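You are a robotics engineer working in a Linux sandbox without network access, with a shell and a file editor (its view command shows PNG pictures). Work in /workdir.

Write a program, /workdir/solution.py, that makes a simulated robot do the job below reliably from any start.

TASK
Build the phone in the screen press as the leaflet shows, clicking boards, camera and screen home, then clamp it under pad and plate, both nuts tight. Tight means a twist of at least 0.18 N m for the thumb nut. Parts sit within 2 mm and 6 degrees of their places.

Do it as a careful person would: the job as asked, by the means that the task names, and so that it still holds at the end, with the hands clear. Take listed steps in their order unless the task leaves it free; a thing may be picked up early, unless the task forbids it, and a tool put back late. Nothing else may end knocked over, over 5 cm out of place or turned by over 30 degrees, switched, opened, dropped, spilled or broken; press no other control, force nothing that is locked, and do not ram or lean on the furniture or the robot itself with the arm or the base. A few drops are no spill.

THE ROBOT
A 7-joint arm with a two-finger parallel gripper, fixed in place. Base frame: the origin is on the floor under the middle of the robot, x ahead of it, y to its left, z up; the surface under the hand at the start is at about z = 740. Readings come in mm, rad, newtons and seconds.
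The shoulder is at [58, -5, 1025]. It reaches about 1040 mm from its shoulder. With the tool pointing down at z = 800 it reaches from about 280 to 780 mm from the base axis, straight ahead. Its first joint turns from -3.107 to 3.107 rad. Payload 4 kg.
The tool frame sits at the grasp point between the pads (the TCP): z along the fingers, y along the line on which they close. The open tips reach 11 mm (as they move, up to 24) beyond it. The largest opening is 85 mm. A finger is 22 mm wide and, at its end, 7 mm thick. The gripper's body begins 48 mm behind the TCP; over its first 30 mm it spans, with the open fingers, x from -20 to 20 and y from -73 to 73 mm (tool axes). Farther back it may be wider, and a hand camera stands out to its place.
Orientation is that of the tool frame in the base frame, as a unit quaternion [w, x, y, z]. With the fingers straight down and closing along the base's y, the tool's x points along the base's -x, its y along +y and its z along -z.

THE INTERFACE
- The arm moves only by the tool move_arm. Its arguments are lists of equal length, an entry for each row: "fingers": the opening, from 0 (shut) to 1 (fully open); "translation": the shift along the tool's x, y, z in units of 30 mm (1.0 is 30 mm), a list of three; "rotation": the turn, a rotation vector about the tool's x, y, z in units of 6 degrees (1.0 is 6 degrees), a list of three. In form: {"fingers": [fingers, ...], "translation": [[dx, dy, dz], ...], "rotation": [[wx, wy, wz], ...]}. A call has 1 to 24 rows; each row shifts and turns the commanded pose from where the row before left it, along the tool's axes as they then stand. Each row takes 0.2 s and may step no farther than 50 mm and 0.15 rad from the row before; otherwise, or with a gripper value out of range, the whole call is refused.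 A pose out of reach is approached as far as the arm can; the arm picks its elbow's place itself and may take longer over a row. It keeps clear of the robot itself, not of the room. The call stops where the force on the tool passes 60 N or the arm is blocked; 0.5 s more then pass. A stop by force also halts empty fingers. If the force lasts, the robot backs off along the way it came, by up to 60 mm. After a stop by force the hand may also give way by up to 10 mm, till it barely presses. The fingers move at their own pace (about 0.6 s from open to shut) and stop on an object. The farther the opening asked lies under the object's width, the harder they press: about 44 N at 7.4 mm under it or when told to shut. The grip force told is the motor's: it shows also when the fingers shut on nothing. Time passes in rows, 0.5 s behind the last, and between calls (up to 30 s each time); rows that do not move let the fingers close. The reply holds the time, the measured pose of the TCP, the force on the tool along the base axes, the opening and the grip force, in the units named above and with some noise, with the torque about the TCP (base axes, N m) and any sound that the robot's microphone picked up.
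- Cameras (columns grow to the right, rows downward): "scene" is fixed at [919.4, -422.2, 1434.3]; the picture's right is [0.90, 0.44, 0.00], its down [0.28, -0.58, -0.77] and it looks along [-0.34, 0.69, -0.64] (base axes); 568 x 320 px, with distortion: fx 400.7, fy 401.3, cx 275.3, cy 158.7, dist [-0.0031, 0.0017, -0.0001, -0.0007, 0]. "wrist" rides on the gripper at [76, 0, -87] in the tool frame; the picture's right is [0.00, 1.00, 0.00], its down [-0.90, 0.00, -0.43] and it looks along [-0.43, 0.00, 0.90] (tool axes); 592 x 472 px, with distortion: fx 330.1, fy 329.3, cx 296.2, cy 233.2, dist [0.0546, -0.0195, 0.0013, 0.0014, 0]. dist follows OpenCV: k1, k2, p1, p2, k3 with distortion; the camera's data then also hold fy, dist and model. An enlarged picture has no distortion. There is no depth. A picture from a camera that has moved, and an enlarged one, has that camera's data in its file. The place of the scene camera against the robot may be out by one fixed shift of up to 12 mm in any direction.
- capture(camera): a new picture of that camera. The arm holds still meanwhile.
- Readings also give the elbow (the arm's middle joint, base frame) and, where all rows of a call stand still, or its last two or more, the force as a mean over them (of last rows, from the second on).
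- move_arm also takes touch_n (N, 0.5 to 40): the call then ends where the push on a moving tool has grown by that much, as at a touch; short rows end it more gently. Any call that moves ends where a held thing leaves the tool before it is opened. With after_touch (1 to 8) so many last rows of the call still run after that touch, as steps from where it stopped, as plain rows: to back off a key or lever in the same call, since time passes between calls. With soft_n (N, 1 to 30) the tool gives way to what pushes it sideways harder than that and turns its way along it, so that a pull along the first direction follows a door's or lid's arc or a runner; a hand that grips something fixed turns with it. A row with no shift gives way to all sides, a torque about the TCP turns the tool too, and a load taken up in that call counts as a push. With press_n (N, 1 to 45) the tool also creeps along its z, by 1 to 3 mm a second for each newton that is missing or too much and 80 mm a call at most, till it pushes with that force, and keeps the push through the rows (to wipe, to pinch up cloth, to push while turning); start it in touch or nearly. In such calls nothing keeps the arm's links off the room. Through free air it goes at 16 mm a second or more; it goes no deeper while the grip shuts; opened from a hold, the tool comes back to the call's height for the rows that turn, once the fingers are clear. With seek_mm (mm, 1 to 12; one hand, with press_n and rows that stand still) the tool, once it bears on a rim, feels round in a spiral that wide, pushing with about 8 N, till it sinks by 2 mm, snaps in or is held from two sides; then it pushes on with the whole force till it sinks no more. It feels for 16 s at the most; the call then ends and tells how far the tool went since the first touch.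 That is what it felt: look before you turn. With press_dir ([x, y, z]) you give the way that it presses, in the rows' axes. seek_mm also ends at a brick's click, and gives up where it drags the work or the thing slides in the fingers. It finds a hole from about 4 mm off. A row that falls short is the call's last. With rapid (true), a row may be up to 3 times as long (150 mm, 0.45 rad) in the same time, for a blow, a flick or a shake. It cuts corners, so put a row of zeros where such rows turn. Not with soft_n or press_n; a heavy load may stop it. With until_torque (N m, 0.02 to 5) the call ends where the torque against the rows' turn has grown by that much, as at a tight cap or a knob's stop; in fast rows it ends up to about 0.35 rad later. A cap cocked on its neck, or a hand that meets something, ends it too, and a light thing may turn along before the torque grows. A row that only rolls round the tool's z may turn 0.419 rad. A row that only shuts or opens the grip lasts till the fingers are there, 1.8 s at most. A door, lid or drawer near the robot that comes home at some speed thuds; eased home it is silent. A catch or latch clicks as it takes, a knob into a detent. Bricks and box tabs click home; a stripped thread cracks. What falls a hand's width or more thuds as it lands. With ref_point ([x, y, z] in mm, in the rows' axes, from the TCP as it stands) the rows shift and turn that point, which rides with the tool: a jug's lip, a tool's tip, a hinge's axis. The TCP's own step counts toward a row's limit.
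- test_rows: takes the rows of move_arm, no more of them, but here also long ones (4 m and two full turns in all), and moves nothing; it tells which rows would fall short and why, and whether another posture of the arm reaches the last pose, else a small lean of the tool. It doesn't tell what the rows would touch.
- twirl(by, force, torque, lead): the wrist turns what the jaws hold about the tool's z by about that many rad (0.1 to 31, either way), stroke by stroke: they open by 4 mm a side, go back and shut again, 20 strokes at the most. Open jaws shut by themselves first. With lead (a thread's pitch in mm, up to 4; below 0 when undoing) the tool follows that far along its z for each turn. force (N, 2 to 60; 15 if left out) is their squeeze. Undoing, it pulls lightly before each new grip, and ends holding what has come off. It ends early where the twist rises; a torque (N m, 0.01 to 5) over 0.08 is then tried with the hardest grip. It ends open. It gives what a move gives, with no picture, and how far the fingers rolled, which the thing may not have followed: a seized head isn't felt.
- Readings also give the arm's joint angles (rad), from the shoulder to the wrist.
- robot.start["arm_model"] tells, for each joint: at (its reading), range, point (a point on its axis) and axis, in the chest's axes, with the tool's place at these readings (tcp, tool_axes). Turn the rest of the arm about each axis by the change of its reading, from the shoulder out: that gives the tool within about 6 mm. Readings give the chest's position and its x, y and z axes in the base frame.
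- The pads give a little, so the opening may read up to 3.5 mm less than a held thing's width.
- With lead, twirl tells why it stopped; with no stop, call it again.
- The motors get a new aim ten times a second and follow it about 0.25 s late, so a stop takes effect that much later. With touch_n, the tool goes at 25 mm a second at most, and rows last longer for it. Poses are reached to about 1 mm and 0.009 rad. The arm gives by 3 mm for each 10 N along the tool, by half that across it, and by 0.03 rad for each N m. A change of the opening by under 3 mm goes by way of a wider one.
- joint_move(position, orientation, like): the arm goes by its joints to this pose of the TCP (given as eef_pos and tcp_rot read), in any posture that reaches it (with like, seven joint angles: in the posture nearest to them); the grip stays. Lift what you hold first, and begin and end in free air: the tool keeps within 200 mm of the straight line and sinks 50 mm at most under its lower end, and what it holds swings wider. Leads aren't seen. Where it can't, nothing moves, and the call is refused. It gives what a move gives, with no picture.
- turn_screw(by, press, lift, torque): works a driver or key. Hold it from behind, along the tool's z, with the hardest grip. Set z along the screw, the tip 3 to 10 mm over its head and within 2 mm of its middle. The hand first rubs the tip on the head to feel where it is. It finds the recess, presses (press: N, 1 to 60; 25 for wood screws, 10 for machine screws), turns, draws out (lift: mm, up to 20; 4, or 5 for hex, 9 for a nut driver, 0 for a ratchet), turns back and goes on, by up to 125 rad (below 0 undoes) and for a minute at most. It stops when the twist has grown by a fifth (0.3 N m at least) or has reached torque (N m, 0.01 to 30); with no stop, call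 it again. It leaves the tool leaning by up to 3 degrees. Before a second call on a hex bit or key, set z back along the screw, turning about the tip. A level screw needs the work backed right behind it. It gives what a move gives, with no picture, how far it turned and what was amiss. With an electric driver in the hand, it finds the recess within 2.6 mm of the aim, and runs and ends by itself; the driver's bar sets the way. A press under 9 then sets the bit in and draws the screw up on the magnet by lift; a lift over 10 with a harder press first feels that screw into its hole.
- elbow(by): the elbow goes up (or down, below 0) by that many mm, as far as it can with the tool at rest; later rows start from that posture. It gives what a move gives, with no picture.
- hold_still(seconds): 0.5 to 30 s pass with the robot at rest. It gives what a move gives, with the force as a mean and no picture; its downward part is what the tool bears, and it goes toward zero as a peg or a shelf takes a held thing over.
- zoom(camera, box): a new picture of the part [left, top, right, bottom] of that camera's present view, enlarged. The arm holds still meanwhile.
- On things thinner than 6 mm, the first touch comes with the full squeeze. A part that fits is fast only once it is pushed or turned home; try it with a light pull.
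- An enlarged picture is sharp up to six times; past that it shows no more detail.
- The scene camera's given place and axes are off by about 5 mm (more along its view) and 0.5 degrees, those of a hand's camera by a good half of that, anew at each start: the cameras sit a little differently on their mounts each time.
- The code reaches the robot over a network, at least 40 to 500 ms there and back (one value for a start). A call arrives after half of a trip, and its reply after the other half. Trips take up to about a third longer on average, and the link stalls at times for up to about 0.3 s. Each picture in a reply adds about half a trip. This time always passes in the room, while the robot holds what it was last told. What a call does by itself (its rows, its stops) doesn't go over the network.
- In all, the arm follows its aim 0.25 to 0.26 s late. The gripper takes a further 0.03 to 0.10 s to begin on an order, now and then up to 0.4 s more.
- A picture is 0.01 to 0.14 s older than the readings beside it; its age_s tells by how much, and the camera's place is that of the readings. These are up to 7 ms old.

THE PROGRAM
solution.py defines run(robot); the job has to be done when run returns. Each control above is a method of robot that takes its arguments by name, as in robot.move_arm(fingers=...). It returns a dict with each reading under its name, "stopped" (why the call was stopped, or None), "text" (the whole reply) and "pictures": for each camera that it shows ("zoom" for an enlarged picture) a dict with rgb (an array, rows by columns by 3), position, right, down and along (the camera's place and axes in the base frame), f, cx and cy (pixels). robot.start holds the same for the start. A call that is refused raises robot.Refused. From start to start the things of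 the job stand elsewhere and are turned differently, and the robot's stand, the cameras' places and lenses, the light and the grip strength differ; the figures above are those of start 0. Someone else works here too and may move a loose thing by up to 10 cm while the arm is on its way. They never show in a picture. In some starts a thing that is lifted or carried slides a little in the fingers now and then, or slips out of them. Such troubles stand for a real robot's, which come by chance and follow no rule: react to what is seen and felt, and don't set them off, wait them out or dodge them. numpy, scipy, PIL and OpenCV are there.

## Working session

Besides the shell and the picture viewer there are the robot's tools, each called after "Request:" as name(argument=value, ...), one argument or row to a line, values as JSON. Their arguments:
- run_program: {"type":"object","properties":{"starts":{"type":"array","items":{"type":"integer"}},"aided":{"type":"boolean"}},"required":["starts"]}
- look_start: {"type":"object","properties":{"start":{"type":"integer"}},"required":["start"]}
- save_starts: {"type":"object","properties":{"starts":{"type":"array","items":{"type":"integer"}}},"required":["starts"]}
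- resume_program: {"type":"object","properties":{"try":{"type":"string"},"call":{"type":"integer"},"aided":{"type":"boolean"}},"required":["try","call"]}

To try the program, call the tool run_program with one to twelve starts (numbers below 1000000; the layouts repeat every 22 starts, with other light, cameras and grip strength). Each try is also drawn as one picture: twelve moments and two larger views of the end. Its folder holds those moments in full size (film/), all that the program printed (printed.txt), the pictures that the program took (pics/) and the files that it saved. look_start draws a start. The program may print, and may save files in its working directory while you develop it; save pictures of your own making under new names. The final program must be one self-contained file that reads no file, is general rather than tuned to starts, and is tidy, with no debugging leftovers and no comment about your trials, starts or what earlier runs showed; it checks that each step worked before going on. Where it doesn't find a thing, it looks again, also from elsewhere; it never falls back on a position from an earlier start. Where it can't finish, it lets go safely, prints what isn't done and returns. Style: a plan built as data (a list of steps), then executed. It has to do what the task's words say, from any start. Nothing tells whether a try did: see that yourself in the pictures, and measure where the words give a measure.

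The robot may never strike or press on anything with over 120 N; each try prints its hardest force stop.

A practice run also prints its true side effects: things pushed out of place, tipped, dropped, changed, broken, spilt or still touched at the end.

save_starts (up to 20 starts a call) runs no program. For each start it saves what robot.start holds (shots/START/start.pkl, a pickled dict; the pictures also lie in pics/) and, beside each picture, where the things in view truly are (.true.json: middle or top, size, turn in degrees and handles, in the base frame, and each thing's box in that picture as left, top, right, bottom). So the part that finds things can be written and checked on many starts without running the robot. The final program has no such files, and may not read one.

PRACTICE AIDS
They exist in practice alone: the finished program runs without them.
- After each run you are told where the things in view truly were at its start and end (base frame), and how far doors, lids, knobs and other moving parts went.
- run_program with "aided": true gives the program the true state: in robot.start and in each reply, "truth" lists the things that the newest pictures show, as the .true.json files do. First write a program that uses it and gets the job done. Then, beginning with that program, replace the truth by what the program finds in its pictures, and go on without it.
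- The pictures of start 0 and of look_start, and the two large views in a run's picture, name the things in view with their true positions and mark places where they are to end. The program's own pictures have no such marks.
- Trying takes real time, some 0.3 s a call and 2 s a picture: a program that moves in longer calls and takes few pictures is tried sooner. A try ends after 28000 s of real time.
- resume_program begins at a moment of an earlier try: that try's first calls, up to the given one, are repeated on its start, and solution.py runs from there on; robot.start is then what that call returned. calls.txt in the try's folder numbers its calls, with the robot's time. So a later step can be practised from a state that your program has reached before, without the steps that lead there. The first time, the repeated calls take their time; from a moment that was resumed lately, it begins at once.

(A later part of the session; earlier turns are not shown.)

Request:
run_program(
  starts=[66,67,68,69,70,71,72,73,74,75],
  aided=true,
)

```text
start 66: the program ran to its end; ended at 2243 s after 1444 calls; force stops 0; side effects: none; picture: runs/024_start66/film.png
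truly, at the start (base frame, mm): phone housing middle [537.0, 453.0, 749.0], turned -45.0 degrees; card reader middle [721.0, 7.0, 756.0], turned -45.0 degrees; loudspeaker middle [707.0, 99.0, 756.0], turned -45.0 degrees; vibration motor middle [742.0, 64.0, 756.0], turned -45.0 degrees; phone battery middle [438.0, 437.0, 758.0], turned 47.0 degrees; foam pad middle [902.0, 181.0, 749.0], turned 26.0 degrees; pressure plate middle [555.0, 180.0, 757.0], turned -45.0 degrees; main board middle [494.0, 354.0, 758.0], turned 127.0 degrees; charging board middle [651.0, 78.0, 756.0], turned -45.0 degrees; selfie camera middle [686.0, 42.0, 756.0], turned -45.0 degrees; new screen middle [475.0, 390.0, 753.0], turned -45.0 degrees; thumb nut middle [693.0, -53.0, 752.0], turned 141.0 degrees; thumb nut middle [672.0, 373.0, 754.0], turned -174.0 degrees; blue job board middle [619.0, 244.0, 746.0], turned -45.0 degrees; screen press middle [647.0, 272.0, 773.0], turned -45.0 degrees
truly, at the end (base frame, mm): phone housing middle [648.0, 273.0, 769.0], turned -45.0 degrees; foam pad middle [648.0, 273.0, 780.0], turned -46.0 degrees; pressure plate middle [648.0, 272.0, 788.0], turned -46.0 degrees; new screen middle [648.0, 273.0, 773.0], turned -46.0 degrees; thumb nut middle [705.0, 214.0, 800.0], turned -18.0 degrees; thumb nut middle [590.0, 331.0, 800.0], turned 35.0 degrees; blue job board middle [619.0, 244.0, 746.0], turned -45.0 degrees; screen press middle [647.0, 273.0, 773.0], turned -45.0 degrees; screen leaflet middle [801.0, 499.0, 873.0], turned -42.0 degrees
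lack 0
   down [-0.19  0.13 -0.56] slack 0.8 [0.2 0.1 0.8]
   twirl 15.71 fingers rolled: 15.533 | strokes: 6
   nut on stud q 0.63 [81.9   0.38  3.69] 0.28 err [ 0.6 -0.1  0.8] yaw 0 tilt 0/0
   twirl 11.27 fingers rolled: 11.275 | strokes: 5
   nut on stud q 0.63 [82.11  0.6   2.23] 0.33 err [ 0.9 -0.1  0.4] yaw 0 tilt 0/0
== tighten t=1664 calls=1025 pics=249
  review press q 0.51 [ 0.19  0.24 -0.    0.   -0.    0.1 ]
   nut heights [1.55 1.75]
   twirl 8.46 fingers rolled: 8.447 | strokes: 4
   twirl 9.71 fingers rolled: 9.704 | strokes: 4
   nut heights [0.2 0.1]
   wring [ 0.01 -0.03 -0.02 -0.03 -0.03 -0.04 -0.06  0.02] [26.6 26.6 26.6 26.6 26.6 26.6 26.6 26.6 26.6] 4 0
   wring [-0.01  0.03  0.01 -0.02  0.05  0.02  0.04  0.01] [24.7 24.7 24.7 24.7 24.7 24.7 25.  25.  25. ] 4 0
   wring [ 0.01  0.01  0.04  0.01  0.01 -0.01  0.03  0.  ] [24.7 24.7 24.7 24.7 24.7 24.7 24.7 24.7 24.7] 4 0
   wring [0.02 0.03 0.04 0.03 0.16 0.11 0.04 0.03] [26.7 26.7 26.7 26.7 26.7 26.7 26.7 26.7 26. ] 4 0
   wring [ 0.11  0.08 -0.02  0.07  0.1   0.12  0.12  0.05] [26.9 26.9 26.9 25.9 25.3 24.6 24.6 24.6 24.6] 4 0
   wring [ 0.09  0.21  0.16  0.15  0.2   0.11 -0.02 -0.1 ] [26.9 26.9 26.9 26.9 26.9 26.9 26.9 26.3 25.2] 4 0
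   wring [-0.09  0.13  0.24  0.13  0.09  0.    0.11  0.09] [26.8 26.3 24.7 24.7 24.7 24.7 24.7 24.7 25. ] 4 0
   wring [ 0.03 -0.06  0.27  0.27  0.17  0.28  0.21  0.21] [26.9 26.5 25.1 25.  25.  25.  25.3 25.3 25.3] 4 0
   wring [-0.03  0.32  0.3   0.17  0.3   0.44  0.44  0.25] [26.3 26.4 24.8 25.4 25.4 25.4 25.4 25.4 25.4] 4 0
   wring [-0.03  0.27  0.35  0.54] [26.4 25.6 25.1 25.1 25.1] 4 0
  review press q 0.49 [ 0.1   0.37  0.   -0.   -0.   -0.26]
   wring [-0.17  0.45  0.36  0.57] [26.4 25.4 25.2 25.2 25.2] 4 0
  review press q 0.44 [-0.04  0.03  0.    0.   -0.    0.06]
   wring [ 0.23  0.04 -0.12  0.35  0.28  0.51] [26.4 26.4 26.4 25.6 25.2 25.2 25.8] 4 0
  review press q 0.36 [ 0.11 -0.19 -0.    0.   -0.   -0.23]
   wring [ 0.06  0.04 -0.16  0.49  0.33  0.27  0.2   0.14] [26.6 26.6 26.4 25.7 25.2 25.8 26.3 26.4 26.4] 4 0
  review press q 0.46 [-0.28  0.02 -0.    0.   -0.    0.04]
   wring [ 0.42  0.35  0.14 -0.04 -0.02  0.58] [26.3 26.3 26.9 26.9 26.3 25.4 25.7] 4 0
  review press q 0.53 [ 0.22 -0.01  0.    0.   -0.   -0.05]
   wring [ 0.3   0.05 -0.14 -0.2   0.61] [26.4 26.8 26.8 26.4 25.2 25.6] 4 0
  review press q 0.39 [-0.02 -0.02 -0.    0.   -0.   -0.08]
   nut heights [-0.41 -0.36]
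The phone is built and clamped.
t=2243 calls=1444 pics=263

start 67: the program ran to its end; ended at 1962 s after 1348 calls; force stops 0; side effects: none; picture: runs/024_start67/film.png
truly, at the start (base frame, mm): phone housing middle [248.0, 372.0, 749.0], turned -119.0 degrees; card reader middle [651.0, 7.0, 756.0], turned -45.0 degrees; loudspeaker middle [636.0, 99.0, 756.0], turned -45.0 degrees; vibration motor middle [672.0, 64.0, 756.0], turned -45.0 degrees; phone battery middle [386.0, 383.0, 758.0], turned 82.0 degrees; foam pad middle [841.0, 84.0, 749.0], turned -72.0 degrees; pressure plate middle [484.0, 180.0, 757.0], turned -45.0 degrees; main board middle [366.0, 505.0, 748.0], turned 7.0 degrees; charging board middle [580.0, 78.0, 756.0], turned -45.0 degrees; selfie camera middle [615.0, 42.0, 756.0], turned -45.0 degrees; new screen middle [404.0, 390.0, 753.0], turned -45.0 degrees; thumb nut middle [523.0, 14.0, 748.0], turned 129.0 degrees; thumb nut middle [466.0, 76.0, 748.0], turned 127.0 degrees; blue job board middle [548.0, 244.0, 746.0], turned -45.0 degrees; screen press middle [576.0, 272.0, 773.0], turned -45.0 degrees
truly, at the end (base frame, mm): phone housing middle [577.0, 273.0, 769.0], turned -45.0 degrees; foam pad middle [578.0, 273.0, 780.0], turned -45.0 degrees; pressure plate middle [577.0, 273.0, 788.0], turned -45.0 degrees; new screen middle [577.0, 273.0, 773.0], turned -45.0 degrees; thumb nut middle [519.0, 331.0, 800.0], turned -6.0 degrees; thumb nut middle [635.0, 215.0, 800.0], turned 9.0 degrees; blue job board middle [549.0, 244.0, 746.0], turned -45.0 degrees; screen press middle [577.0, 273.0, 773.0], turned -45.0 degrees; screen leaflet middle [795.0, 438.0, 873.0], turned -59.0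 degrees
.58 moved [0.05 0.16 0.  ] skew 0.0 slant 0.0 cost 0.0
   closed 26.2 14.2 [0.5  0.   0.37] [-0.31 -0.2   1.12]
   gauge q 0.72 [-0.6   0.   -0.18 -0.3  -1.13 -0.04] err [ 0.5  0.7 -0.1] yaw 0 tilt 1/0
   base press q 0.39 [-0.21  0.28 -0.11] lack 0
   down [-0.19 -0.25 -0.41] slack 0.8 [ 0.2 -0.1  0.4]
   twirl 15.71 fingers rolled: 15.708 | strokes: 6
   nut on stud q 0.63 [82.04  0.04  3.55] 0.77 err [0.6 0.2 0.6] yaw 0 tilt 1/0
   twirl 10.34 fingers rolled: 10.332 | strokes: 5
   nut on stud q 0.64 [82.14  0.04  2.01] 0.78 err [-0.3  0.1  0.1] yaw 0 tilt 1/0
== tighten t=1398 calls=921 pics=216
  review press q 0.39 [ 0.4  -0.09 -0.    0.   -0.   -0.04]
   nut heights [1.8  1.75]
   twirl 10.05 fingers rolled: 10.053 | strokes: 5
   twirl 9.73 fingers rolled: 9.739 | strokes: 4
   nut heights [0.24 0.34]
   wring [ 0.    0.02  0.01  0.    0.    0.02 -0.06  0.03] [26.7 26.7 26.7 26.7 26.7 26.7 26.7 26.7 26.7] 4 0
   wring [-0.04  0.01  0.04  0.02 -0.01 -0.05  0.01  0.01] [26.6 26.6 26.6 26.6 26.6 26.6 26.6 26.6 26.6] 4 0
    ! 1092 heard: pop
   wring [0.08 0.07 0.06 0.08 0.07 0.12 0.11 0.06] [24.9 24.9 24.9 24.9 24.9 24.9 24.9 24.9 24.9] 4 1
    ! 1103 heard: snap
   wring [0.03 0.16 0.15 0.07 0.13 0.14 0.13 0.08] [26.5 26.5 26.5 26.5 26.5 26.5 26.5 26.5 26.5] 5 1
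   wring [-0.03  0.07  0.1   0.22  0.25  0.29  0.26  0.18] [26.9 26.  24.8 25.1 25.1 25.1 25.1 25.1 26.3] 5 1
  review press q 0.44 [ 0.09  0.31 -0.    0.   -0.    0.05]
   wring [0.32 0.22 0.23 0.14 0.29 0.3  0.18 0.19] [25.2 25.2 25.2 25.2 25.2 25.2 25.2 25.2 25.2] 5 1
   wring [ 0.25  0.28  0.25  0.26  0.14 -0.05 -0.08 -0.09] [25.8 25.3 25.3 25.5 26.4 26.4 26.4 26.2 25.2] 5 1
  review press q 0.39 [-0.23  0.22 -0.    0.   -0.    0.09]
   wring [-0.08  0.24  0.22  0.21  0.34  0.22  0.24  0.12] [26.3 25.7 25.5 25.5 25.5 25.5 25.5 25.7 26.6] 5 1
  review press q 0.43 [ 0.26  0.15 -0.    0.   -0.   -0.1 ]
   wring [ 0.04 -0.15  0.3   0.37  0.12  0.16 -0.01  0.07] [26.7 26.1 25.3 25.3 25.3 26.2 26.7 26.7 26. ] 5 1
  review press q 0.37 [-0.15 -0.3  -0.    0.   -0.   -0.08]
   wring [ 0.3   0.17  0.16  0.11  0.08 -0.09  0.16  0.31] [25.4 25.4 26.6 26.8 26.8 26.4 25.7 25.2 25.2] 5 1
  review press q 0.39 [ 0.01  0.08 -0.    0.   -0.   -0.05]
   wring [-0.09  0.33  0.13  0.18  0.18  0.05 -0.05  0.2 ] [26.5 25.6 25.5 26.4 26.7 26.7 26.3 25.5 25.2] 5 1
  review press q 0.35 [ 0.07 -0.19 -0.    0.   -0.    0.02]
   nut heights [-0.3  -0.25]
The phone is built and clamped.
t=1962 calls=1348 pics=230

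start 68: the program ran to its end; ended at 2247 s after 1374 calls; force stops 0; side effects: none; picture: runs/024_start68/film.png
truly, at the start (base frame, mm): phone housing middle [467.0, 453.0, 749.0], turned -45.0 degrees; card reader middle [651.0, 7.0, 756.0], turned -45.0 degrees; loudspeaker middle [636.0, 99.0, 756.0], turned -45.0 degrees; vibration motor middle [672.0, 64.0, 756.0], turned -45.0 degrees; phone battery middle [392.0, 468.0, 756.0], turned -115.0 degrees; foam pad middle [854.0, 124.0, 750.0], turned 1.0 degrees; pressure plate middle [484.0, 180.0, 757.0], turned -45.0 degrees; main board middle [447.0, 358.0, 758.0], turned -164.0 degrees; charging board middle [580.0, 78.0, 756.0], turned -45.0 degrees; selfie camera middle [615.0, 42.0, 756.0], turned -45.0 degrees; new screen middle [404.0, 390.0, 753.0], turned -45.0 degrees; thumb nut middle [598.0, 7.0, 754.0], turned -149.0 degrees; thumb nut middle [678.0, 320.0, 752.0], turned -14.0 degrees; blue job board middle [548.0, 244.0, 746.0], turned -45.0 degrees; screen press middle [576.0, 272.0, 773.0], turned -45.0 degrees
truly, at the end (base frame, mm): phone housing middle [575.0, 272.0, 769.0], turned -46.0 degrees; foam pad middle [574.0, 272.0, 780.0], turned -45.0 degrees; pressure plate middle [574.0, 272.0, 788.0], turned -46.0 degrees; new screen middle [575.0, 272.0, 773.0], turned -46.0 degrees; thumb nut middle [517.0, 330.0, 800.0], turned 63.0 degrees; thumb nut middle [632.0, 213.0, 800.0], turned -147.0 degrees; blue job board middle [547.0, 244.0, 746.0], turned -45.0 degrees; screen press middle [575.0, 272.0, 773.0], turned -46.0 degrees; screen leaflet middle [725.0, 508.0, 873.0], turned -45.0 degrees
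1  0.   -0.4 ] [-0.25  0.   -0.03]
  look nut 2 q 0.67 err [-0.5 -0.3 -0.1] yaw 0 tilt 2/0 
       level q 0.66 dz 0.04 tilt 2.25 err [-0.2 -0.1 -0. ] yaw 0 tilt 0/0
  pick nut 2 q 0.71 moved [ 0.06 -0.26  0.  ] skew 0.0 slant 0.0 cost 0.0
   closed 26.7 23.7 [-0.   -0.   -0.23] [0.22 0.39 0.03]
   gauge q 0.67 [ 0.74  0.2   0.42  0.03 -1.07 -0.02] err [-0.7 -0.3  0.2] yaw 0 tilt 1/0
   base press q 0.47 [-0.75  0.61 -0.45] lack 0
   down [ 0.37 -0.15 -0.8 ] slack 0.8 [-0.3 -0.3  2.7]
   twirl 15.71 fingers rolled: 15.708 | strokes: 6
   nut on stud q 0.63 [81.78 -0.07  3.68] 0.91 err [-0.3  0.1  0.8] yaw 0 tilt 1/0
   twirl 11.15 fingers rolled: 11.153 | strokes: 5
   nut on stud q 0.64 [81.85 -0.24  1.95] 0.48 err [-0.4 -0.1  0. ] yaw 0 tilt 0/0
== tighten t=1658 calls=986 pics=219
  review press q 0.48 [-0.05 -0.04 -0.    0.   -0.    0.  ]
   nut heights [2.   1.75]
   twirl 11.3 fingers rolled: 11.31 | strokes: 5
   twirl 9.73 fingers rolled: 9.739 | strokes: 4
   nut heights [0.24 0.29]
   wring [ 0.03 -0.01  0.03 -0.06 -0.05 -0.02 -0.03 -0.03] [27. 27. 27. 27. 27. 27. 27. 27. 27.] 4 0
   wring [ 0.01 -0.04  0.03  0.02  0.03  0.04  0.08  0.05] [26.8 26.8 26.8 26.8 26.8 26.8 26.8 26.8 26.8] 4 0
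   wring [0.03 0.05 0.03 0.05 0.03 0.12 0.08 0.08] [26.5 26.5 26.5 26.5 26.5 26.5 26.5 26.5 26.5] 4 0
   wring [0.11 0.07 0.04 0.07 0.08 0.02 0.11 0.13] [26.2 26.2 26.2 26.2 26.2 26.2 26.2 26.2 26.2] 4 0
   wring [0.11 0.09 0.15 0.04 0.24 0.13 0.29 0.29] [25.2 24.8 24.8 24.8 24.8 24.8 24.8 25.  25. ] 4 0
   wring [0.15 0.25 0.18 0.08 0.07 0.32 0.27 0.19] [25.3 25.  25.  25.2 25.2 25.2 25.2 25.2 25.2] 4 0
   wring [-0.18  0.18  0.35  0.42  0.53] [26.6 25.7 24.9 25.5 25.5 25.5] 4 0
  review press q 0.48 [-0.64 -0.18 -0.    0.   -0.   -0.08]
   wring [-0.07  0.24  0.26  0.18  0.33  0.2   0.22  0.38] [26.6 25.7 24.7 25.4 25.4 25.4 25.4 25.4 25.4] 4 0
   wring [0.53] [26.1 26.5] 4 0
  review press q 0.51 [-0.31  0.   -0.    0.    0.   -0.19]
   wring [-0.12  0.55] [26.5 25.5 25.1] 4 0
  review press q 0.45 [-0.29 -0.12 -0.    0.   -0.   -0.01]
   wring [0.53] [25.2 25.2] 4 0
  review press q 0.44 [ 0.19  0.    0.    0.    0.   -0.02]
   wring [-0.1   0.4   0.58] [26.3 25.3 25.3 25.3] 4 0
  review press q 0.45 [-0.55 -0.07 -0.    0.   -0.   -0.2 ]
   wring [ 0.06 -0.18  0.42  0.4   0.53] [26.6 26.4 25.7 25.4 25.4 25.4] 4 0
  review press q 0.4 [ 0.   -0.35 -0.    0.   -0.   -0.13]
   nut heights [-0.3  -0.25]
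The phone is built and clamped.
t=2247 calls=1374 pics=233

start 69: the program ran to its end; ended at 3046 s after 1690 calls; force stops 0; side effects: none; picture: runs/024_start69/film.png
truly, at the start (base frame, mm): phone housing middle [467.0, 453.0, 749.0], turned -45.0 degrees; card reader middle [651.0, 7.0, 756.0], turned -45.0 degrees; loudspeaker middle [636.0, 99.0, 756.0], turned -45.0 degrees; vibration motor middle [672.0, 64.0, 756.0], turned -45.0 degrees; phone battery middle [407.0, 428.0, 758.0], turned 169.0 degrees; foam pad middle [747.0, 184.0, 750.0], turned 111.0 degrees; pressure plate middle [484.0, 180.0, 757.0], turned -45.0 degrees; main board middle [309.0, 270.0, 747.0], turned 163.0 degrees; charging board middle [580.0, 78.0, 756.0], turned -45.0 degrees; selfie camera middle [615.0, 42.0, 756.0], turned -45.0 degrees; new screen middle [404.0, 390.0, 753.0], turned -45.0 degrees; thumb nut middle [414.0, 128.0, 748.0], turned -112.0 degrees; thumb nut middle [612.0, -63.0, 748.0], turned -162.0 degrees; screen press middle [576.0, 272.0, 773.0], turned -45.0 degrees; blue job board middle [548.0, 244.0, 746.0], turned -45.0 degrees; screen leaflet middle [759.0, 475.0, 873.0], turned -59.0 degrees
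truly, at the end (base frame, mm): phone housing middle [573.0, 273.0, 769.0], turned -45.0 degrees; foam pad middle [572.0, 273.0, 780.0], turned 135.0 degrees; pressure plate middle [573.0, 273.0, 788.0], turned -45.0 degrees; new screen middle [573.0, 273.0, 773.0], turned -45.0 degrees; thumb nut middle [631.0, 215.0, 800.0], turned 130.0 degrees; thumb nut middle [514.0, 330.0, 800.0], turned 71.0 degrees; blue job board middle [547.0, 244.0, 746.0], turned -45.0 degrees; screen press middle [573.0, 272.0, 773.0], turned -45.0 degrees; screen leaflet middle [759.0, 475.0, 873.0], turned -59.0 degrees
01  2.  ] 0.13 err [-0.6 -0.2  0.2] yaw 0 tilt 0/0
== tighten t=2204 calls=1140 pics=261
  review press q 0.53 [-0.52 -0.06 -0.    0.   -0.    0.06]
   nut heights [1.6  1.65]
   twirl 8.8 fingers rolled: 8.796 | strokes: 4
   twirl 9.12 fingers rolled: 9.111 | strokes: 4
   nut heights [0.35 0.15]
   wring [0.03 0.   0.04 0.01 0.01 0.03 0.08 0.03] [24.8 24.8 24.8 24.8 24.8 24.8 24.8 24.8 24.8] 4 0
   wring [ 0.04  0.06 -0.04  0.03 -0.01  0.06 -0.01  0.03] [26.2 25.3 25.3 25.3 25.3 25.3 25.3 25.3 25.3] 4 0
   wring [ 0.02  0.01 -0.01 -0.06  0.    0.02 -0.03  0.03] [26.5 26.5 26.5 26.5 26.5 26.5 26.6 26.6 24.8] 4 0
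   wring [ 0.05  0.06  0.    0.02  0.    0.02  0.01 -0.02] [27.  27.  27.  27.  26.3 26.3 26.3 24.6 24.6] 4 0
   wring [ 0.   -0.01 -0.01  0.01  0.02  0.02  0.04  0.02] [26.1 26.1 26.1 24.9 24.9 24.9 24.9 24.9 24.9] 4 0
   wring [-0.03  0.02  0.02 -0.07 -0.01  0.04  0.04  0.09] [27.  26.  25.2 25.2 25.2 25.2 24.6 24.6 24.6] 4 0
   wring [-0.05  0.01  0.01  0.07  0.06  0.04  0.06  0.09] [26.7 26.  24.6 24.6 24.6 24.6 24.6 24.6 24.6] 4 0
   wring [-0.1   0.09  0.09  0.12  0.13  0.08  0.16  0.24] [27.  25.8 24.9 24.9 24.9 24.9 24.9 24.9 25.1] 4 0
   wring [-0.11  0.08  0.16  0.03  0.23  0.12  0.09  0.11] [26.7 25.8 24.8 24.8 24.8 25.2 25.2 25.2 25.2] 4 0
   wring [-0.06  0.18  0.21  0.17  0.11  0.25  0.13  0.3 ] [26.8 26.  24.4 25.3 25.3 25.3 25.3 25.3 25.3] 4 0
  review press q 0.33 [-1.33  0.16 -0.   -0.   -0.   -0.04]
   wring [-0.09  0.23  0.33  0.26  0.27  0.27  0.25  0.28] [26.8 25.7 25.1 25.1 25.1 25.1 25.1 25.1 25.1] 4 0
   wring [-0.17  0.21  0.24  0.27  0.16  0.1   0.16 -0.03] [26.5 25.8 25.1 25.1 25.8 26.3 27.1 27.1 26.5] 4 0
  review press q 0.45 [-0.07  0.13 -0.    0.   -0.   -0.36]
   wring [-0.14  0.21  0.28  0.3   0.43  0.18  0.05 -0.01] [26.2 25.4 25.1 25.1 25.1 25.5 26.5 26.8 26.8] 4 0
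  review press q 0.46 [-0.42  0.14 -0.    0.   -0.    0.06]
   wring [ 0.11  0.01 -0.17  0.42  0.18  0.19  0.09  0.04] [26.6 26.6 26.2 25.3 25.3 26.4 26.7 26.7 26.3] 4 0
  review press q 0.48 [-0.03 -0.04 -0.    0.   -0.   -0.07]
   wring [ 0.11  0.08 -0.05 -0.1   0.31  0.36  0.18  0.16] [26.3 26.7 26.7 26.1 25.4 25.4 26.1 26.7 26.7] 4 0
  review press q 0.47 [ 0.13  0.1  -0.    0.   -0.   -0.03]
   wring [ 0.28  0.21  0.02 -0.04  0.12  0.43  0.37  0.25] [26.  26.8 26.8 26.8 26.  24.9 25.7 26.3 26.6] 4 0
  review press q 0.49 [-0.27  0.04 -0.    0.   -0.    0.02]
   nut heights [-0.4  -0.45]
The phone is built and clamped.
t=3046 calls=1689 pics=275

start 70: the program ran to its end; ended at 2481 s after 1521 calls; force stops 0; side effects: none; picture: runs/024_start70/film.png
truly, at the start (base frame, mm): phone housing middle [467.0, 523.0, 749.0], turned -45.0 degrees; card reader middle [651.0, 78.0, 756.0], turned -45.0 degrees; loudspeaker middle [636.0, 170.0, 756.0], turned -45.0 degrees; vibration motor middle [672.0, 134.0, 756.0], turned -45.0 degrees; phone battery middle [351.0, 329.0, 751.0], turned -15.0 degrees; foam pad middle [849.0, 203.0, 750.0], turned -123.0 degrees; pressure plate middle [484.0, 251.0, 757.0], turned -45.0 degrees; main board middle [210.0, 491.0, 743.0], turned -43.0 degrees; charging board middle [580.0, 148.0, 756.0], turned -45.0 degrees; selfie camera middle [615.0, 113.0, 756.0], turned -45.0 degrees; new screen middle [404.0, 461.0, 753.0], turned -45.0 degrees; thumb nut middle [651.0, 215.0, 754.0], turned -88.0 degrees; thumb nut middle [780.0, 293.0, 751.0], turned -167.0 degrees; blue job board middle [548.0, 315.0, 746.0], turned -45.0 degrees; screen press middle [576.0, 343.0, 773.0], turned -45.0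 degrees
truly, at the end (base frame, mm): phone housing middle [578.0, 343.0, 769.0], turned -46.0 degrees; foam pad middle [577.0, 342.0, 780.0], turned 134.0 degrees; pressure plate middle [577.0, 343.0, 788.0], turned -46.0 degrees; new screen middle [578.0, 343.0, 773.0], turned -46.0 degrees; thumb nut middle [520.0, 402.0, 800.0], turned 136.0 degrees; thumb nut middle [635.0, 285.0, 800.0], turned 90.0 degrees; blue job board middle [548.0, 315.0, 746.0], turned -45.0 degrees; screen press middle [577.0, 343.0, 773.0], turned -46.0 degrees; screen leaflet middle [683.0, 577.0, 873.0], turned -39.0 degrees
   closed 26.6 12.8 [0.72 0.   0.57] [ 0.17 -0.06  0.32]
   gauge q 0.76 [-1.9  -0.74 -0.49 -0.06  0.12 -0.07] err [ 0.2 -0.8 -0.1] yaw 0 tilt 0/0
   base press q 0.46 [-0.19  0.59 -0.43] lack 0
   down [1.03 0.58 0.88] slack 0.8 [ 0.5  0.1 -0.7]
   ring [1.06 0.49 0.78] [-0.4  0.5  3. ]
   twirl 15.71 fingers rolled: 15.533 | strokes: 6
   nut on stud q 0.7 [81.9   0.13  3.92] 0.11 err [-0.3 -0.4  0.1] yaw 0 tilt 0/0
   twirl 12.66 fingers rolled: 12.671 | strokes: 5
   nut on stud q 0.68 [82.13 -0.21  1.88] 0.17 err [-0.3 -0.8  0.1] yaw 0 tilt 0/0
== tighten t=1794 calls=1050 pics=231
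  review press q 0.51 [ 0.08  0.15  0.   -0.   -0.   -0.28]
   nut heights [1.38 1.43]
   twirl 7.39 fingers rolled: 7.383 | strokes: 4
   twirl 7.7 fingers rolled: 7.697 | strokes: 4
   nut heights [0.04 0.34]
   twirl 1.89 fingers rolled: 1.885 | strokes: 2
   nut heights [ 0.09 -0.01]
   wring [-0.04  0.05  0.04 -0.01  0.04  0.02  0.07  0.03] [26.9 26.9 26.9 26.9 26.9 26.9 26.9 26.9 26.9] 4 0
   wring [0.07 0.01 0.03 0.01 0.11 0.11 0.06 0.17] [26.5 26.5 26.5 26.5 26.5 26.5 26.5 26.5 26.5] 4 0
   wring [0.1  0.09 0.05 0.14 0.07 0.14 0.15 0.14] [26.7 26.7 26.7 26.7 26.7 26.7 26.7 26.8 26.8] 4 0
   wring [0.13 0.13 0.15 0.23 0.12 0.16 0.31 0.27] [25.1 24.7 24.7 24.9 24.9 24.9 24.9 24.9 24.9] 4 0
   wring [0.3  0.25 0.3  0.15 0.13 0.17 0.27 0.35] [25. 25. 25. 25. 25. 25. 25. 25. 25.] 4 0
   wring [-0.11  0.22  0.27  0.17  0.15  0.13 -0.02 -0.14] [26.5 25.6 25.3 25.3 26.5 26.7 26.7 26.2 25.8] 4 0
  review press q 0.55 [ 0.3   0.25  0.   -0.    0.   -0.17]
   wring [-0.15  0.32  0.3   0.19  0.24 -0.04  0.03 -0.17] [26.4 25.6 25.3 25.3 26.  26.8 26.8 26.6 25.8] 4 0
  review press q 0.47 [ 0.04 -0.05  0.   -0.    0.    0.01]
   wring [-0.07 -0.11  0.24  0.23  0.12  0.1   0.02 -0.06] [26.7 26.5 25.6 25.4 25.7 27.  27.  27.  25.8] 4 0
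  review press q 0.47 [ 0.08  0.22  0.   -0.   -0.   -0.05]
   wring [-0.01 -0.09  0.25  0.28  0.19  0.07 -0.07 -0.12] [26.6 26.4 25.7 25.3 26.5 27.  27.  26.2 25.7] 4 0
  review press q 0.44 [-0.   -0.03  0.   -0.    0.    0.03]
   wring [ 0.   -0.08  0.21  0.26  0.22  0.11  0.05 -0.09] [27.1 27.1 25.6 25.3 25.8 26.9 26.9 26.9 26.2] 4 0
  review press q 0.52 [ 0.1  -0.2   0.   -0.   -0.   -0.04]
   wring [ 0.05 -0.09  0.21  0.24  0.13  0.14  0.03 -0.06] [26.8 26.3 25.8 25.3 26.4 26.9 26.9 26.9 26.1] 4 0
  review press q 0.53 [ 0.02 -0.04  0.   -0.   -0.   -0.01]
   nut heights [-0.41 -0.41]
The phone is built and clamped.
t=2480 calls=1521 pics=245

start 71: the program ran to its end; ended at 2542 s after 1521 calls; force stops 0; side effects: none; picture: runs/024_start71/film.png
truly, at the start (base frame, mm): phone housing middle [254.0, 563.0, 746.0], turned 40.0 degrees; card reader middle [651.0, 149.0, 756.0], turned -45.0 degrees; loudspeaker middle [636.0, 240.0, 756.0], turned -45.0 degrees; vibration motor middle [672.0, 205.0, 756.0], turned -45.0 degrees; phone battery middle [425.0, 549.0, 758.0], turned -61.0 degrees; foam pad middle [813.0, 204.0, 749.0], turned -141.0 degrees; pressure plate middle [484.0, 322.0, 757.0], turned -45.0 degrees; main board middle [685.0, 309.0, 749.0], turned -53.0 degrees; charging board middle [580.0, 219.0, 756.0], turned -45.0 degrees; selfie camera middle [615.0, 184.0, 756.0], turned -45.0 degrees; new screen middle [404.0, 532.0, 753.0], turned -45.0 degrees; thumb nut middle [853.0, 345.0, 748.0], turned -103.0 degrees; thumb nut middle [717.0, 346.0, 754.0], turned 46.0 degrees; blue job board middle [548.0, 385.0, 746.0], turned -45.0 degrees; screen press middle [576.0, 414.0, 773.0], turned -45.0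 degrees
truly, at the end (base frame, mm): phone housing middle [575.0, 415.0, 769.0], turned -46.0 degrees; foam pad middle [575.0, 415.0, 780.0], turned 134.0 degrees; pressure plate middle [576.0, 416.0, 788.0], turned -46.0 degrees; new screen middle [575.0, 415.0, 773.0], turned -46.0 degrees; thumb nut middle [633.0, 356.0, 800.0], turned -129.0 degrees; thumb nut middle [518.0, 474.0, 800.0], turned -124.0 degrees; blue job board middle [548.0, 386.0, 746.0], turned -45.0 degrees; screen press middle [575.0, 415.0, 773.0], turned -46.0 degrees; screen leaflet middle [711.0, 635.0, 873.0], turned -43.0 degrees
 lack 0
   down [ 0.68 -0.78 -0.47] slack 0.8 [-1.   0.1  0.6]
   twirl 15.71 fingers rolled: 15.708 | strokes: 6
   nut on stud q 0.62 [82.17  0.05  3.3 ] 0.59 err [-0.3  0.7  0.4] yaw 0 tilt 1/0
   twirl 8.77 fingers rolled: 8.779 | strokes: 4
   nut on stud q 0.6 [82.15  0.32  2.4 ] 0.71 err [-0.1  0.9  0.5] yaw 0 tilt 1/0
== tighten t=1673 calls=966 pics=172
  review press q 0.58 [ 0.31  0.09 -0.    0.   -0.    0.08]
   nut heights [1.75 2.2 ]
   twirl 9.75 fingers rolled: 9.739 | strokes: 5
   twirl 12.57 fingers rolled: 12.566 | strokes: 5
   nut heights [0.26 0.11]
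   wring [-0.01 -0.01  0.05  0.01  0.01  0.01  0.06  0.01] [26. 26. 26. 26. 26. 26. 26. 26. 26.] 4 0
   wring [-0.05  0.01  0.01  0.01  0.02  0.05  0.03  0.05] [27.1 27.1 27.1 27.1 27.1 27.1 27.1 27.1 27.1] 4 0
   wring [0.04 0.07 0.03 0.05 0.05 0.07 0.07 0.12] [26.  25.3 25.3 25.3 24.6 24.6 24.6 24.6 24.6] 4 0
   wring [0.09 0.08 0.12 0.04 0.1  0.08 0.21 0.27] [25.4 25.4 25.4 25.4 25.4 25.4 25.4 25.4 25.4] 4 0
   wring [-0.03  0.09  0.18  0.2   0.15  0.25  0.09  0.08] [26.6 25.8 24.7 24.7 24.7 24.7 25.1 25.1 25.1] 4 0
   wring [-0.12  0.14  0.19  0.14  0.28  0.28  0.35  0.41] [26.4 25.5 25.  25.  25.  25.2 25.2 25.2 25.2] 4 0
   wring [-0.1   0.21  0.4   0.38  0.42  0.25  0.26  0.31] [26.9 26.1 24.7 25.3 25.3 25.3 25.3 25.3 25.3] 4 0
   wring [-0.11  0.29  0.36  0.37  0.43  0.43  0.28  0.22] [26.  25.8 25.  25.  25.  25.  25.  26.1 26.9] 4 0
  review press q 0.43 [-0.52  0.21  0.   -0.   -0.   -0.23]
   wring [-0.18  0.41  0.59] [26.4 25.4 25.4 25.4] 4 0
  review press q 0.61 [-0.02  0.15  0.    0.   -0.    0.01]
   wring [0.6] [25.1 25.7] 4 0
  review press q 0.57 [-0.16 -0.05 -0.    0.   -0.   -0.  ]
   wring [ 0.   -0.18  0.47  0.37  0.55] [26.7 26.3 25.7 25.2 25.5 25.5] 4 0
  review press q 0.6 [-0.11  0.09  0.   -0.   -0.   -0.06]
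   wring [0.5] [25.1 25.1] 4 0
   wring [ 0.15  0.16 -0.02 -0.15  0.39  0.4   0.46  0.53] [26.4 26.7 26.7 26.5 25.2 25.2 25.2 25.2 25.2] 4 0
  review press q 0.54 [ 0.09  0.1  -0.    0.   -0.   -0.2 ]
   wring [0.51] [25.6 25.3] 4 0
  review press q 0.58 [ 0.04 -0.08 -0.    0.   -0.   -0.01]
   wring [ 0.23  0.44  0.44  0.34  0.17 -0.01 -0.03  0.14] [25.5 25.3 25.3 25.7 26.8 26.8 26.8 26.  24.9] 4 0
  review press q 0.47 [ 0.17  0.08 -0.    0.   -0.   -0.03]
   wring [-0.02  0.12  0.59] [26.5 26.  24.7 25.4] 4 0
  review press q 0.48 [-0.1  -0.09 -0.    0.   -0.    0.03]
   nut heights [-0.4 -0.4]
The phone is built and clamped.
t=2542 calls=1521 pics=190

start 72: the program ran to its end; ended at 2102 s after 1438 calls; force stops 0; side effects: none; picture: runs/024_start72/film.png
truly, at the start (base frame, mm): phone housing middle [502.0, 559.0, 749.0], turned -45.0 degrees; card reader middle [686.0, 113.0, 756.0], turned -45.0 degrees; loudspeaker middle [672.0, 205.0, 756.0], turned -45.0 degrees; vibration motor middle [707.0, 170.0, 756.0], turned -45.0 degrees; phone battery middle [356.0, 349.0, 746.0], turned 109.0 degrees; foam pad middle [854.0, 256.0, 750.0], turned -137.0 degrees; pressure plate middle [520.0, 286.0, 757.0], turned -45.0 degrees; main board middle [490.0, 612.0, 754.0], turned -74.0 degrees; charging board middle [615.0, 184.0, 756.0], turned -45.0 degrees; selfie camera middle [651.0, 148.0, 756.0], turned -45.0 degrees; new screen middle [440.0, 496.0, 753.0], turned -45.0 degrees; thumb nut middle [709.0, 17.0, 752.0], turned -166.0 degrees; thumb nut middle [672.0, 455.0, 754.0], turned 1.0 degrees
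truly, at the end (base frame, mm): phone housing middle [612.0, 378.0, 769.0], turned -46.0 degrees; foam pad middle [612.0, 378.0, 780.0], turned 134.0 degrees; pressure plate middle [611.0, 378.0, 788.0], turned -46.0 degrees; new screen middle [612.0, 378.0, 773.0], turned -46.0 degrees; thumb nut middle [669.0, 320.0, 800.0], turned -20.0 degrees; thumb nut middle [555.0, 438.0, 800.0], turned -151.0 degrees; blue job board middle [583.0, 350.0, 746.0], turned -45.0 degrees; screen press middle [612.0, 379.0, 773.0], turned -46.0 degrees; screen leaflet middle [776.0, 551.0, 873.0], turned -45.0 degrees
.42 -0.02  0.23 -0.1  -0.51 -0.01] err [-0.3 -0.6 -0.1] yaw 0 tilt 0/0
   base press q 0.31 [ 0.28 -0.17 -0.25] lack 0
   down [ 1.06  0.19 -0.65] slack 0.8 [-0.6  0.2  0.8]
   twirl 15.71 fingers rolled: 15.184 | strokes: 6
   twirl 0.52 fingers rolled: 0.524 | strokes: 1
   nut on stud q 0.64 [82.   -0.08  3.71] 0.15 err [ 0.3 -0.4  0.8] yaw 0 tilt 0/0
   twirl 11.37 fingers rolled: 11.38 | strokes: 5
   nut on stud q 0.62 [82.11 -0.34  1.96] 0.6 err [ 0.2 -0.6  0. ] yaw 0 tilt 1/0
== tighten t=1504 calls=966 pics=213
  review press q 0.47 [-0.29  0.06 -0.    0.   -0.   -0.09]
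   nut heights [1.65 1.6 ]
   twirl 9.12 fingers rolled: 9.128 | strokes: 4
   twirl 8.81 fingers rolled: 8.814 | strokes: 4
   nut heights [0.19 0.09]
   wring [ 0.01  0.01  0.02  0.01 -0.03  0.    0.02 -0.01] [24.9 24.9 24.9 24.9 24.9 24.9 24.9 24.9 24.9] 4 0
   wring [ 0.02 -0.02 -0.03  0.   -0.01  0.03 -0.02 -0.05] [26.4 26.4 26.4 26.4 26.4 26.4 26.4 26.4 26.4] 4 0
   wring [ 0.01 -0.01  0.02  0.06  0.07  0.    0.04  0.08] [26.7 26.7 26.7 26.7 26.7 26.7 26.7 26.7 26.7] 4 0
   wring [ 0.01  0.03  0.08 -0.01  0.08  0.07 -0.01 -0.03] [27.2 27.2 27.2 27.2 27.2 27.2 27.2 27.2 27.2] 4 0
   wring [0.05 0.02 0.18 0.11 0.08 0.2  0.02 0.13] [27. 27. 27. 27. 27. 27. 27. 27. 27.] 4 0
   wring [0.24 0.15 0.21 0.24 0.19 0.14 0.16 0.16] [25.4 25.4 25.4 25.4 25.4 25.4 25.4 25.4 25.4] 4 0
   wring [0.23 0.32 0.21 0.29 0.36 0.54] [25.4 25.4 25.4 25.4 25.4 25.4 25.4] 4 0
  review press q 0.41 [-0.14 -0.05 -0.    0.   -0.   -0.09]
   wring [-0.06  0.3   0.29  0.29  0.27  0.14  0.14  0.39] [26.4 25.2 25.2 25.2 25.2 25.2 25.2 25.2 25.2] 4 0
   wring [0.46 0.25 0.33 0.32 0.45 0.34 0.3  0.27] [25.4 25.4 25.4 25.4 25.5 25.5 26.1 26.9 26.9] 4 0
  review press q 0.53 [ 0.49  0.24  0.    0.   -0.   -0.53]
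   wring [-0.1   0.41  0.5 ] [26.1 25.5 25.1 25.1] 4 0
   wring [ 0.42  0.33  0.13 -0.14  0.31  0.5 ] [25.9 26.9 26.9 26.9 25.9 24.8 25.8] 4 0
  review press q 0.36 [-0.11  0.07  0.   -0.   -0.   -0.01]
   wring [ 0.02 -0.17  0.48  0.4   0.56] [26.8 26.4 25.6 25.2 25.2 25.4] 4 0
  review press q 0.44 [ 0.11 -0.1  -0.    0.   -0.   -0.19]
   wring [ 0.36  0.25  0.14 -0.17  0.61] [26.5 26.9 26.9 26.4 25.6 25.3] 4 0
  review press q 0.43 [-0.25 -0.08  0.    0.   -0.   -0.03]
   wring [ 0.27  0.18  0.   -0.24  0.35  0.62] [26.3 26.8 26.8 26.8 25.6 25.1 25.1] 4 0
  review press q 0.38 [-0.1  -0.04  0.    0.   -0.   -0.04]
   nut heights [-0.46 -0.36]
The phone is built and clamped.
t=2102 calls=1438 pics=227

start 73: the program ran to its end; ended at 3916 s after 2335 calls; force stops 0; side effects: none; picture: runs/024_start73/film.png
truly, at the start (base frame, mm): phone housing middle [396.0, 594.0, 749.0], turned -45.0 degrees; card reader middle [580.0, 148.0, 756.0], turned -45.0 degrees; loudspeaker middle [566.0, 240.0, 756.0], turned -45.0 degrees; vibration motor middle [601.0, 205.0, 756.0], turned -45.0 degrees; phone battery middle [374.0, 262.0, 746.0], turned 48.0 degrees; foam pad middle [562.0, 64.0, 744.0], turned 138.0 degrees; pressure plate middle [414.0, 322.0, 757.0], turned -45.0 degrees; main board middle [447.0, 580.0, 754.0], turned 22.0 degrees; charging board middle [509.0, 219.0, 756.0], turned -45.0 degrees; selfie camera middle [544.0, 184.0, 756.0], turned -45.0 degrees; new screen middle [334.0, 532.0, 753.0], turned -45.0 degrees; thumb nut middle [564.0, 494.0, 754.0], turned 113.0 degrees; thumb nut middle [707.0, 142.0, 748.0], turned -94.0 degrees; blue job board middle [477.0, 385.0, 746.0], turned -45.0 degrees; screen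 press middle [506.0, 414.0, 773.0], turned -45.0 degrees
truly, at the end (base frame, mm): phone housing middle [504.0, 414.0, 769.0], turned -48.0 degrees; foam pad middle [506.0, 413.0, 780.0], turned 132.0 degrees; pressure plate middle [504.0, 415.0, 788.0], turned -48.0 degrees; new screen middle [504.0, 414.0, 773.0], turned -48.0 degrees; thumb nut middle [560.0, 354.0, 800.0], turned -135.0 degrees; thumb nut middle [449.0, 475.0, 800.0], turned 69.0 degrees; blue job board middle [477.0, 386.0, 746.0], turned -45.0 degrees; screen press middle [504.0, 414.0, 773.0], turned -48.0 degrees; screen leaflet middle [673.0, 633.0, 873.0], turned -57.0 degrees
-0.    0.03]
== tighten t=3235 calls=1854 pics=384
  review press q 0.34 [ 0.13 -0.12  0.    0.    0.   -0.05]
   nut heights [-0.3  -0.45]
   wring [0.49 0.33 0.44 0.41 0.73] [25.3 25.3 25.3 25.3 25.3 25.3] 4 1
  review press q 0.45 [ 0.13 -0.03 -0.    0.   -0.   -0.04]
   wring [0.37 0.49 0.59] [25.3 25.3 25.5 25.9] 4 1
  review press q 0.33 [-0.51 -0.08 -0.    0.   -0.   -0.32]
   wring [ 0.44  0.06  0.05 -0.26  0.67] [26.5 26.7 26.7 26.3 25.5 25.1] 4 1
  review press q 0.3 [ 0.1  -0.29  0.    0.    0.    0.01]
   wring [-0.12  0.17  0.47  0.49  0.31  0.01 -0.04 -0.04] [26.8 26.3 24.6 25.6 26.5 26.6 26.6 25.8 25.2] 4 1
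  review press q 0.53 [-0.17  0.47  0.   -0.    0.    0.04]
   wring [ 0.15  0.18 -0.14 -0.18  0.37  0.49  0.16  0.28] [26.1 26.8 26.8 26.3 25.4 25.4 26.1 26.6 26.6] 4 1
  review press q 0.36 [ 0.   -0.12 -0.    0.   -0.   -0.09]
   wring [ 0.03 -0.07  0.5 ] [27.  26.5 24.7 26.1] 4 1
  review press q 0.31 [-0.17 -0.18  0.   -0.    0.   -0.21]
   nut heights [-0.5 -0.6]
   touch [ 0.08 -0.55 -0.35] [-0.54 -1.09  3.34] 4
   push [ 0.02 -0.56 -0.55] [-0.22 -0.78 30.73] 4
tighten: a part has come unclipped under the plate
  review press q 0.35 [-0.08 -0.06 -0.    0.   -0.   -0.02]
== tighten t=3568 calls=2090 pics=400
  review press q 0.4 [ 0.08  0.16 -0.    0.   -0.    0.  ]
   nut heights [-0.61 -0.51]
   wring [ 0.21  0.11  0.05 -0.07  0.5 ] [26.3 26.8 26.8 26.4 25.6 25.2] 4 1
   wring [-0.11 -0.04  0.58] [26.9 26.6 25.4 25.6] 4 1
  review press q 0.42 [-0.12  0.01  0.   -0.    0.   -0.03]
   wring [ 0.42  0.11 -0.04  0.01  0.13  0.6 ] [25.8 26.7 26.7 26.7 25.9 24.7 25.9] 4 1
  review press q 0.31 [-0.14 -0.06  0.   -0.    0.   -0.  ]
   wring [-0.07 -0.15  0.4   0.52] [26.7 26.5 25.4 25.4 26.5] 4 1
  review press q 0.42 [-0.16 -0.31 -0.    0.   -0.   -0.31]
   wring [ 0.45  0.23  0.24 -0.03 -0.19  0.5 ] [25.6 26.2 26.8 26.8 26.2 25.  25. ] 4 1
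  review press q 0.49 [ 0.99  0.82  0.   -0.    0.   -1.  ]
   wring [-0.02 -0.14  0.47  0.38  0.27  0.16  0.01 -0.11] [27.  26.2 25.4 25.3 26.4 26.7 26.7 26.4 25.3] 4 1
  review press q 0.46 [-0.08  0.14  0.   -0.    0.   -0.04]
   wring [0.52] [25.7 26.3] 4 1
  review press q 0.48 [ 0.23  0.01  0.   -0.    0.   -0.02]
   nut heights [-0.5 -0.5]
   touch [ 1.16  0.83 -0.55] [ 0.81 -0.71  3.62] 4
   push [ 1.06  0.81 -0.65] [-0.86 -0.86 28.43] 4
tighten: a part has come unclipped under the plate
  review press q 0.33 [-0.16  0.23  0.   -0.    0.   -0.01]
Not done: tighten
t=3916 calls=2335 pics=416

start 74: the program ran to its end; ended at 2483 s after 1449 calls; force stops 0; side effects: none; picture: runs/024_start74/film.png
truly, at the start (base frame, mm): phone housing middle [248.0, 370.0, 743.0], turned -44.0 degrees; card reader middle [615.0, 113.0, 756.0], turned -45.0 degrees; loudspeaker middle [601.0, 205.0, 756.0], turned -45.0 degrees; vibration motor middle [636.0, 170.0, 756.0], turned -45.0 degrees; phone battery middle [273.0, 545.0, 749.0], turned -66.0 degrees; foam pad middle [697.0, 280.0, 750.0], turned 83.0 degrees; pressure plate middle [449.0, 286.0, 757.0], turned -45.0 degrees; main board middle [364.0, 420.0, 753.0], turned -59.0 degrees; charging board middle [544.0, 184.0, 756.0], turned -45.0 degrees; selfie camera middle [580.0, 148.0, 756.0], turned -45.0 degrees; new screen middle [370.0, 496.0, 753.0], turned -45.0 degrees; thumb nut middle [814.0, 306.0, 748.0], turned -99.0 degrees; thumb nut middle [481.0, 137.0, 748.0], turned -174.0 degrees; blue job board middle [513.0, 350.0, 746.0], turned -45.0 degrees; screen press middle [541.0, 378.0, 773.0], turned -45.0 degrees
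truly, at the end (base frame, mm): phone housing middle [540.0, 379.0, 769.0], turned -45.0 degrees; foam pad middle [541.0, 378.0, 780.0], turned 135.0 degrees; pressure plate middle [541.0, 379.0, 788.0], turned -45.0 degrees; new screen middle [540.0, 379.0, 773.0], turned -45.0 degrees; thumb nut middle [483.0, 437.0, 800.0], turned 82.0 degrees; thumb nut middle [599.0, 321.0, 800.0], turned 57.0 degrees; blue job board middle [513.0, 350.0, 746.0], turned -45.0 degrees; screen press middle [541.0, 379.0, 773.0], turned -45.0 degrees; screen leaflet middle [704.0, 605.0, 873.0], turned -40.0 degrees
ilt 0/0
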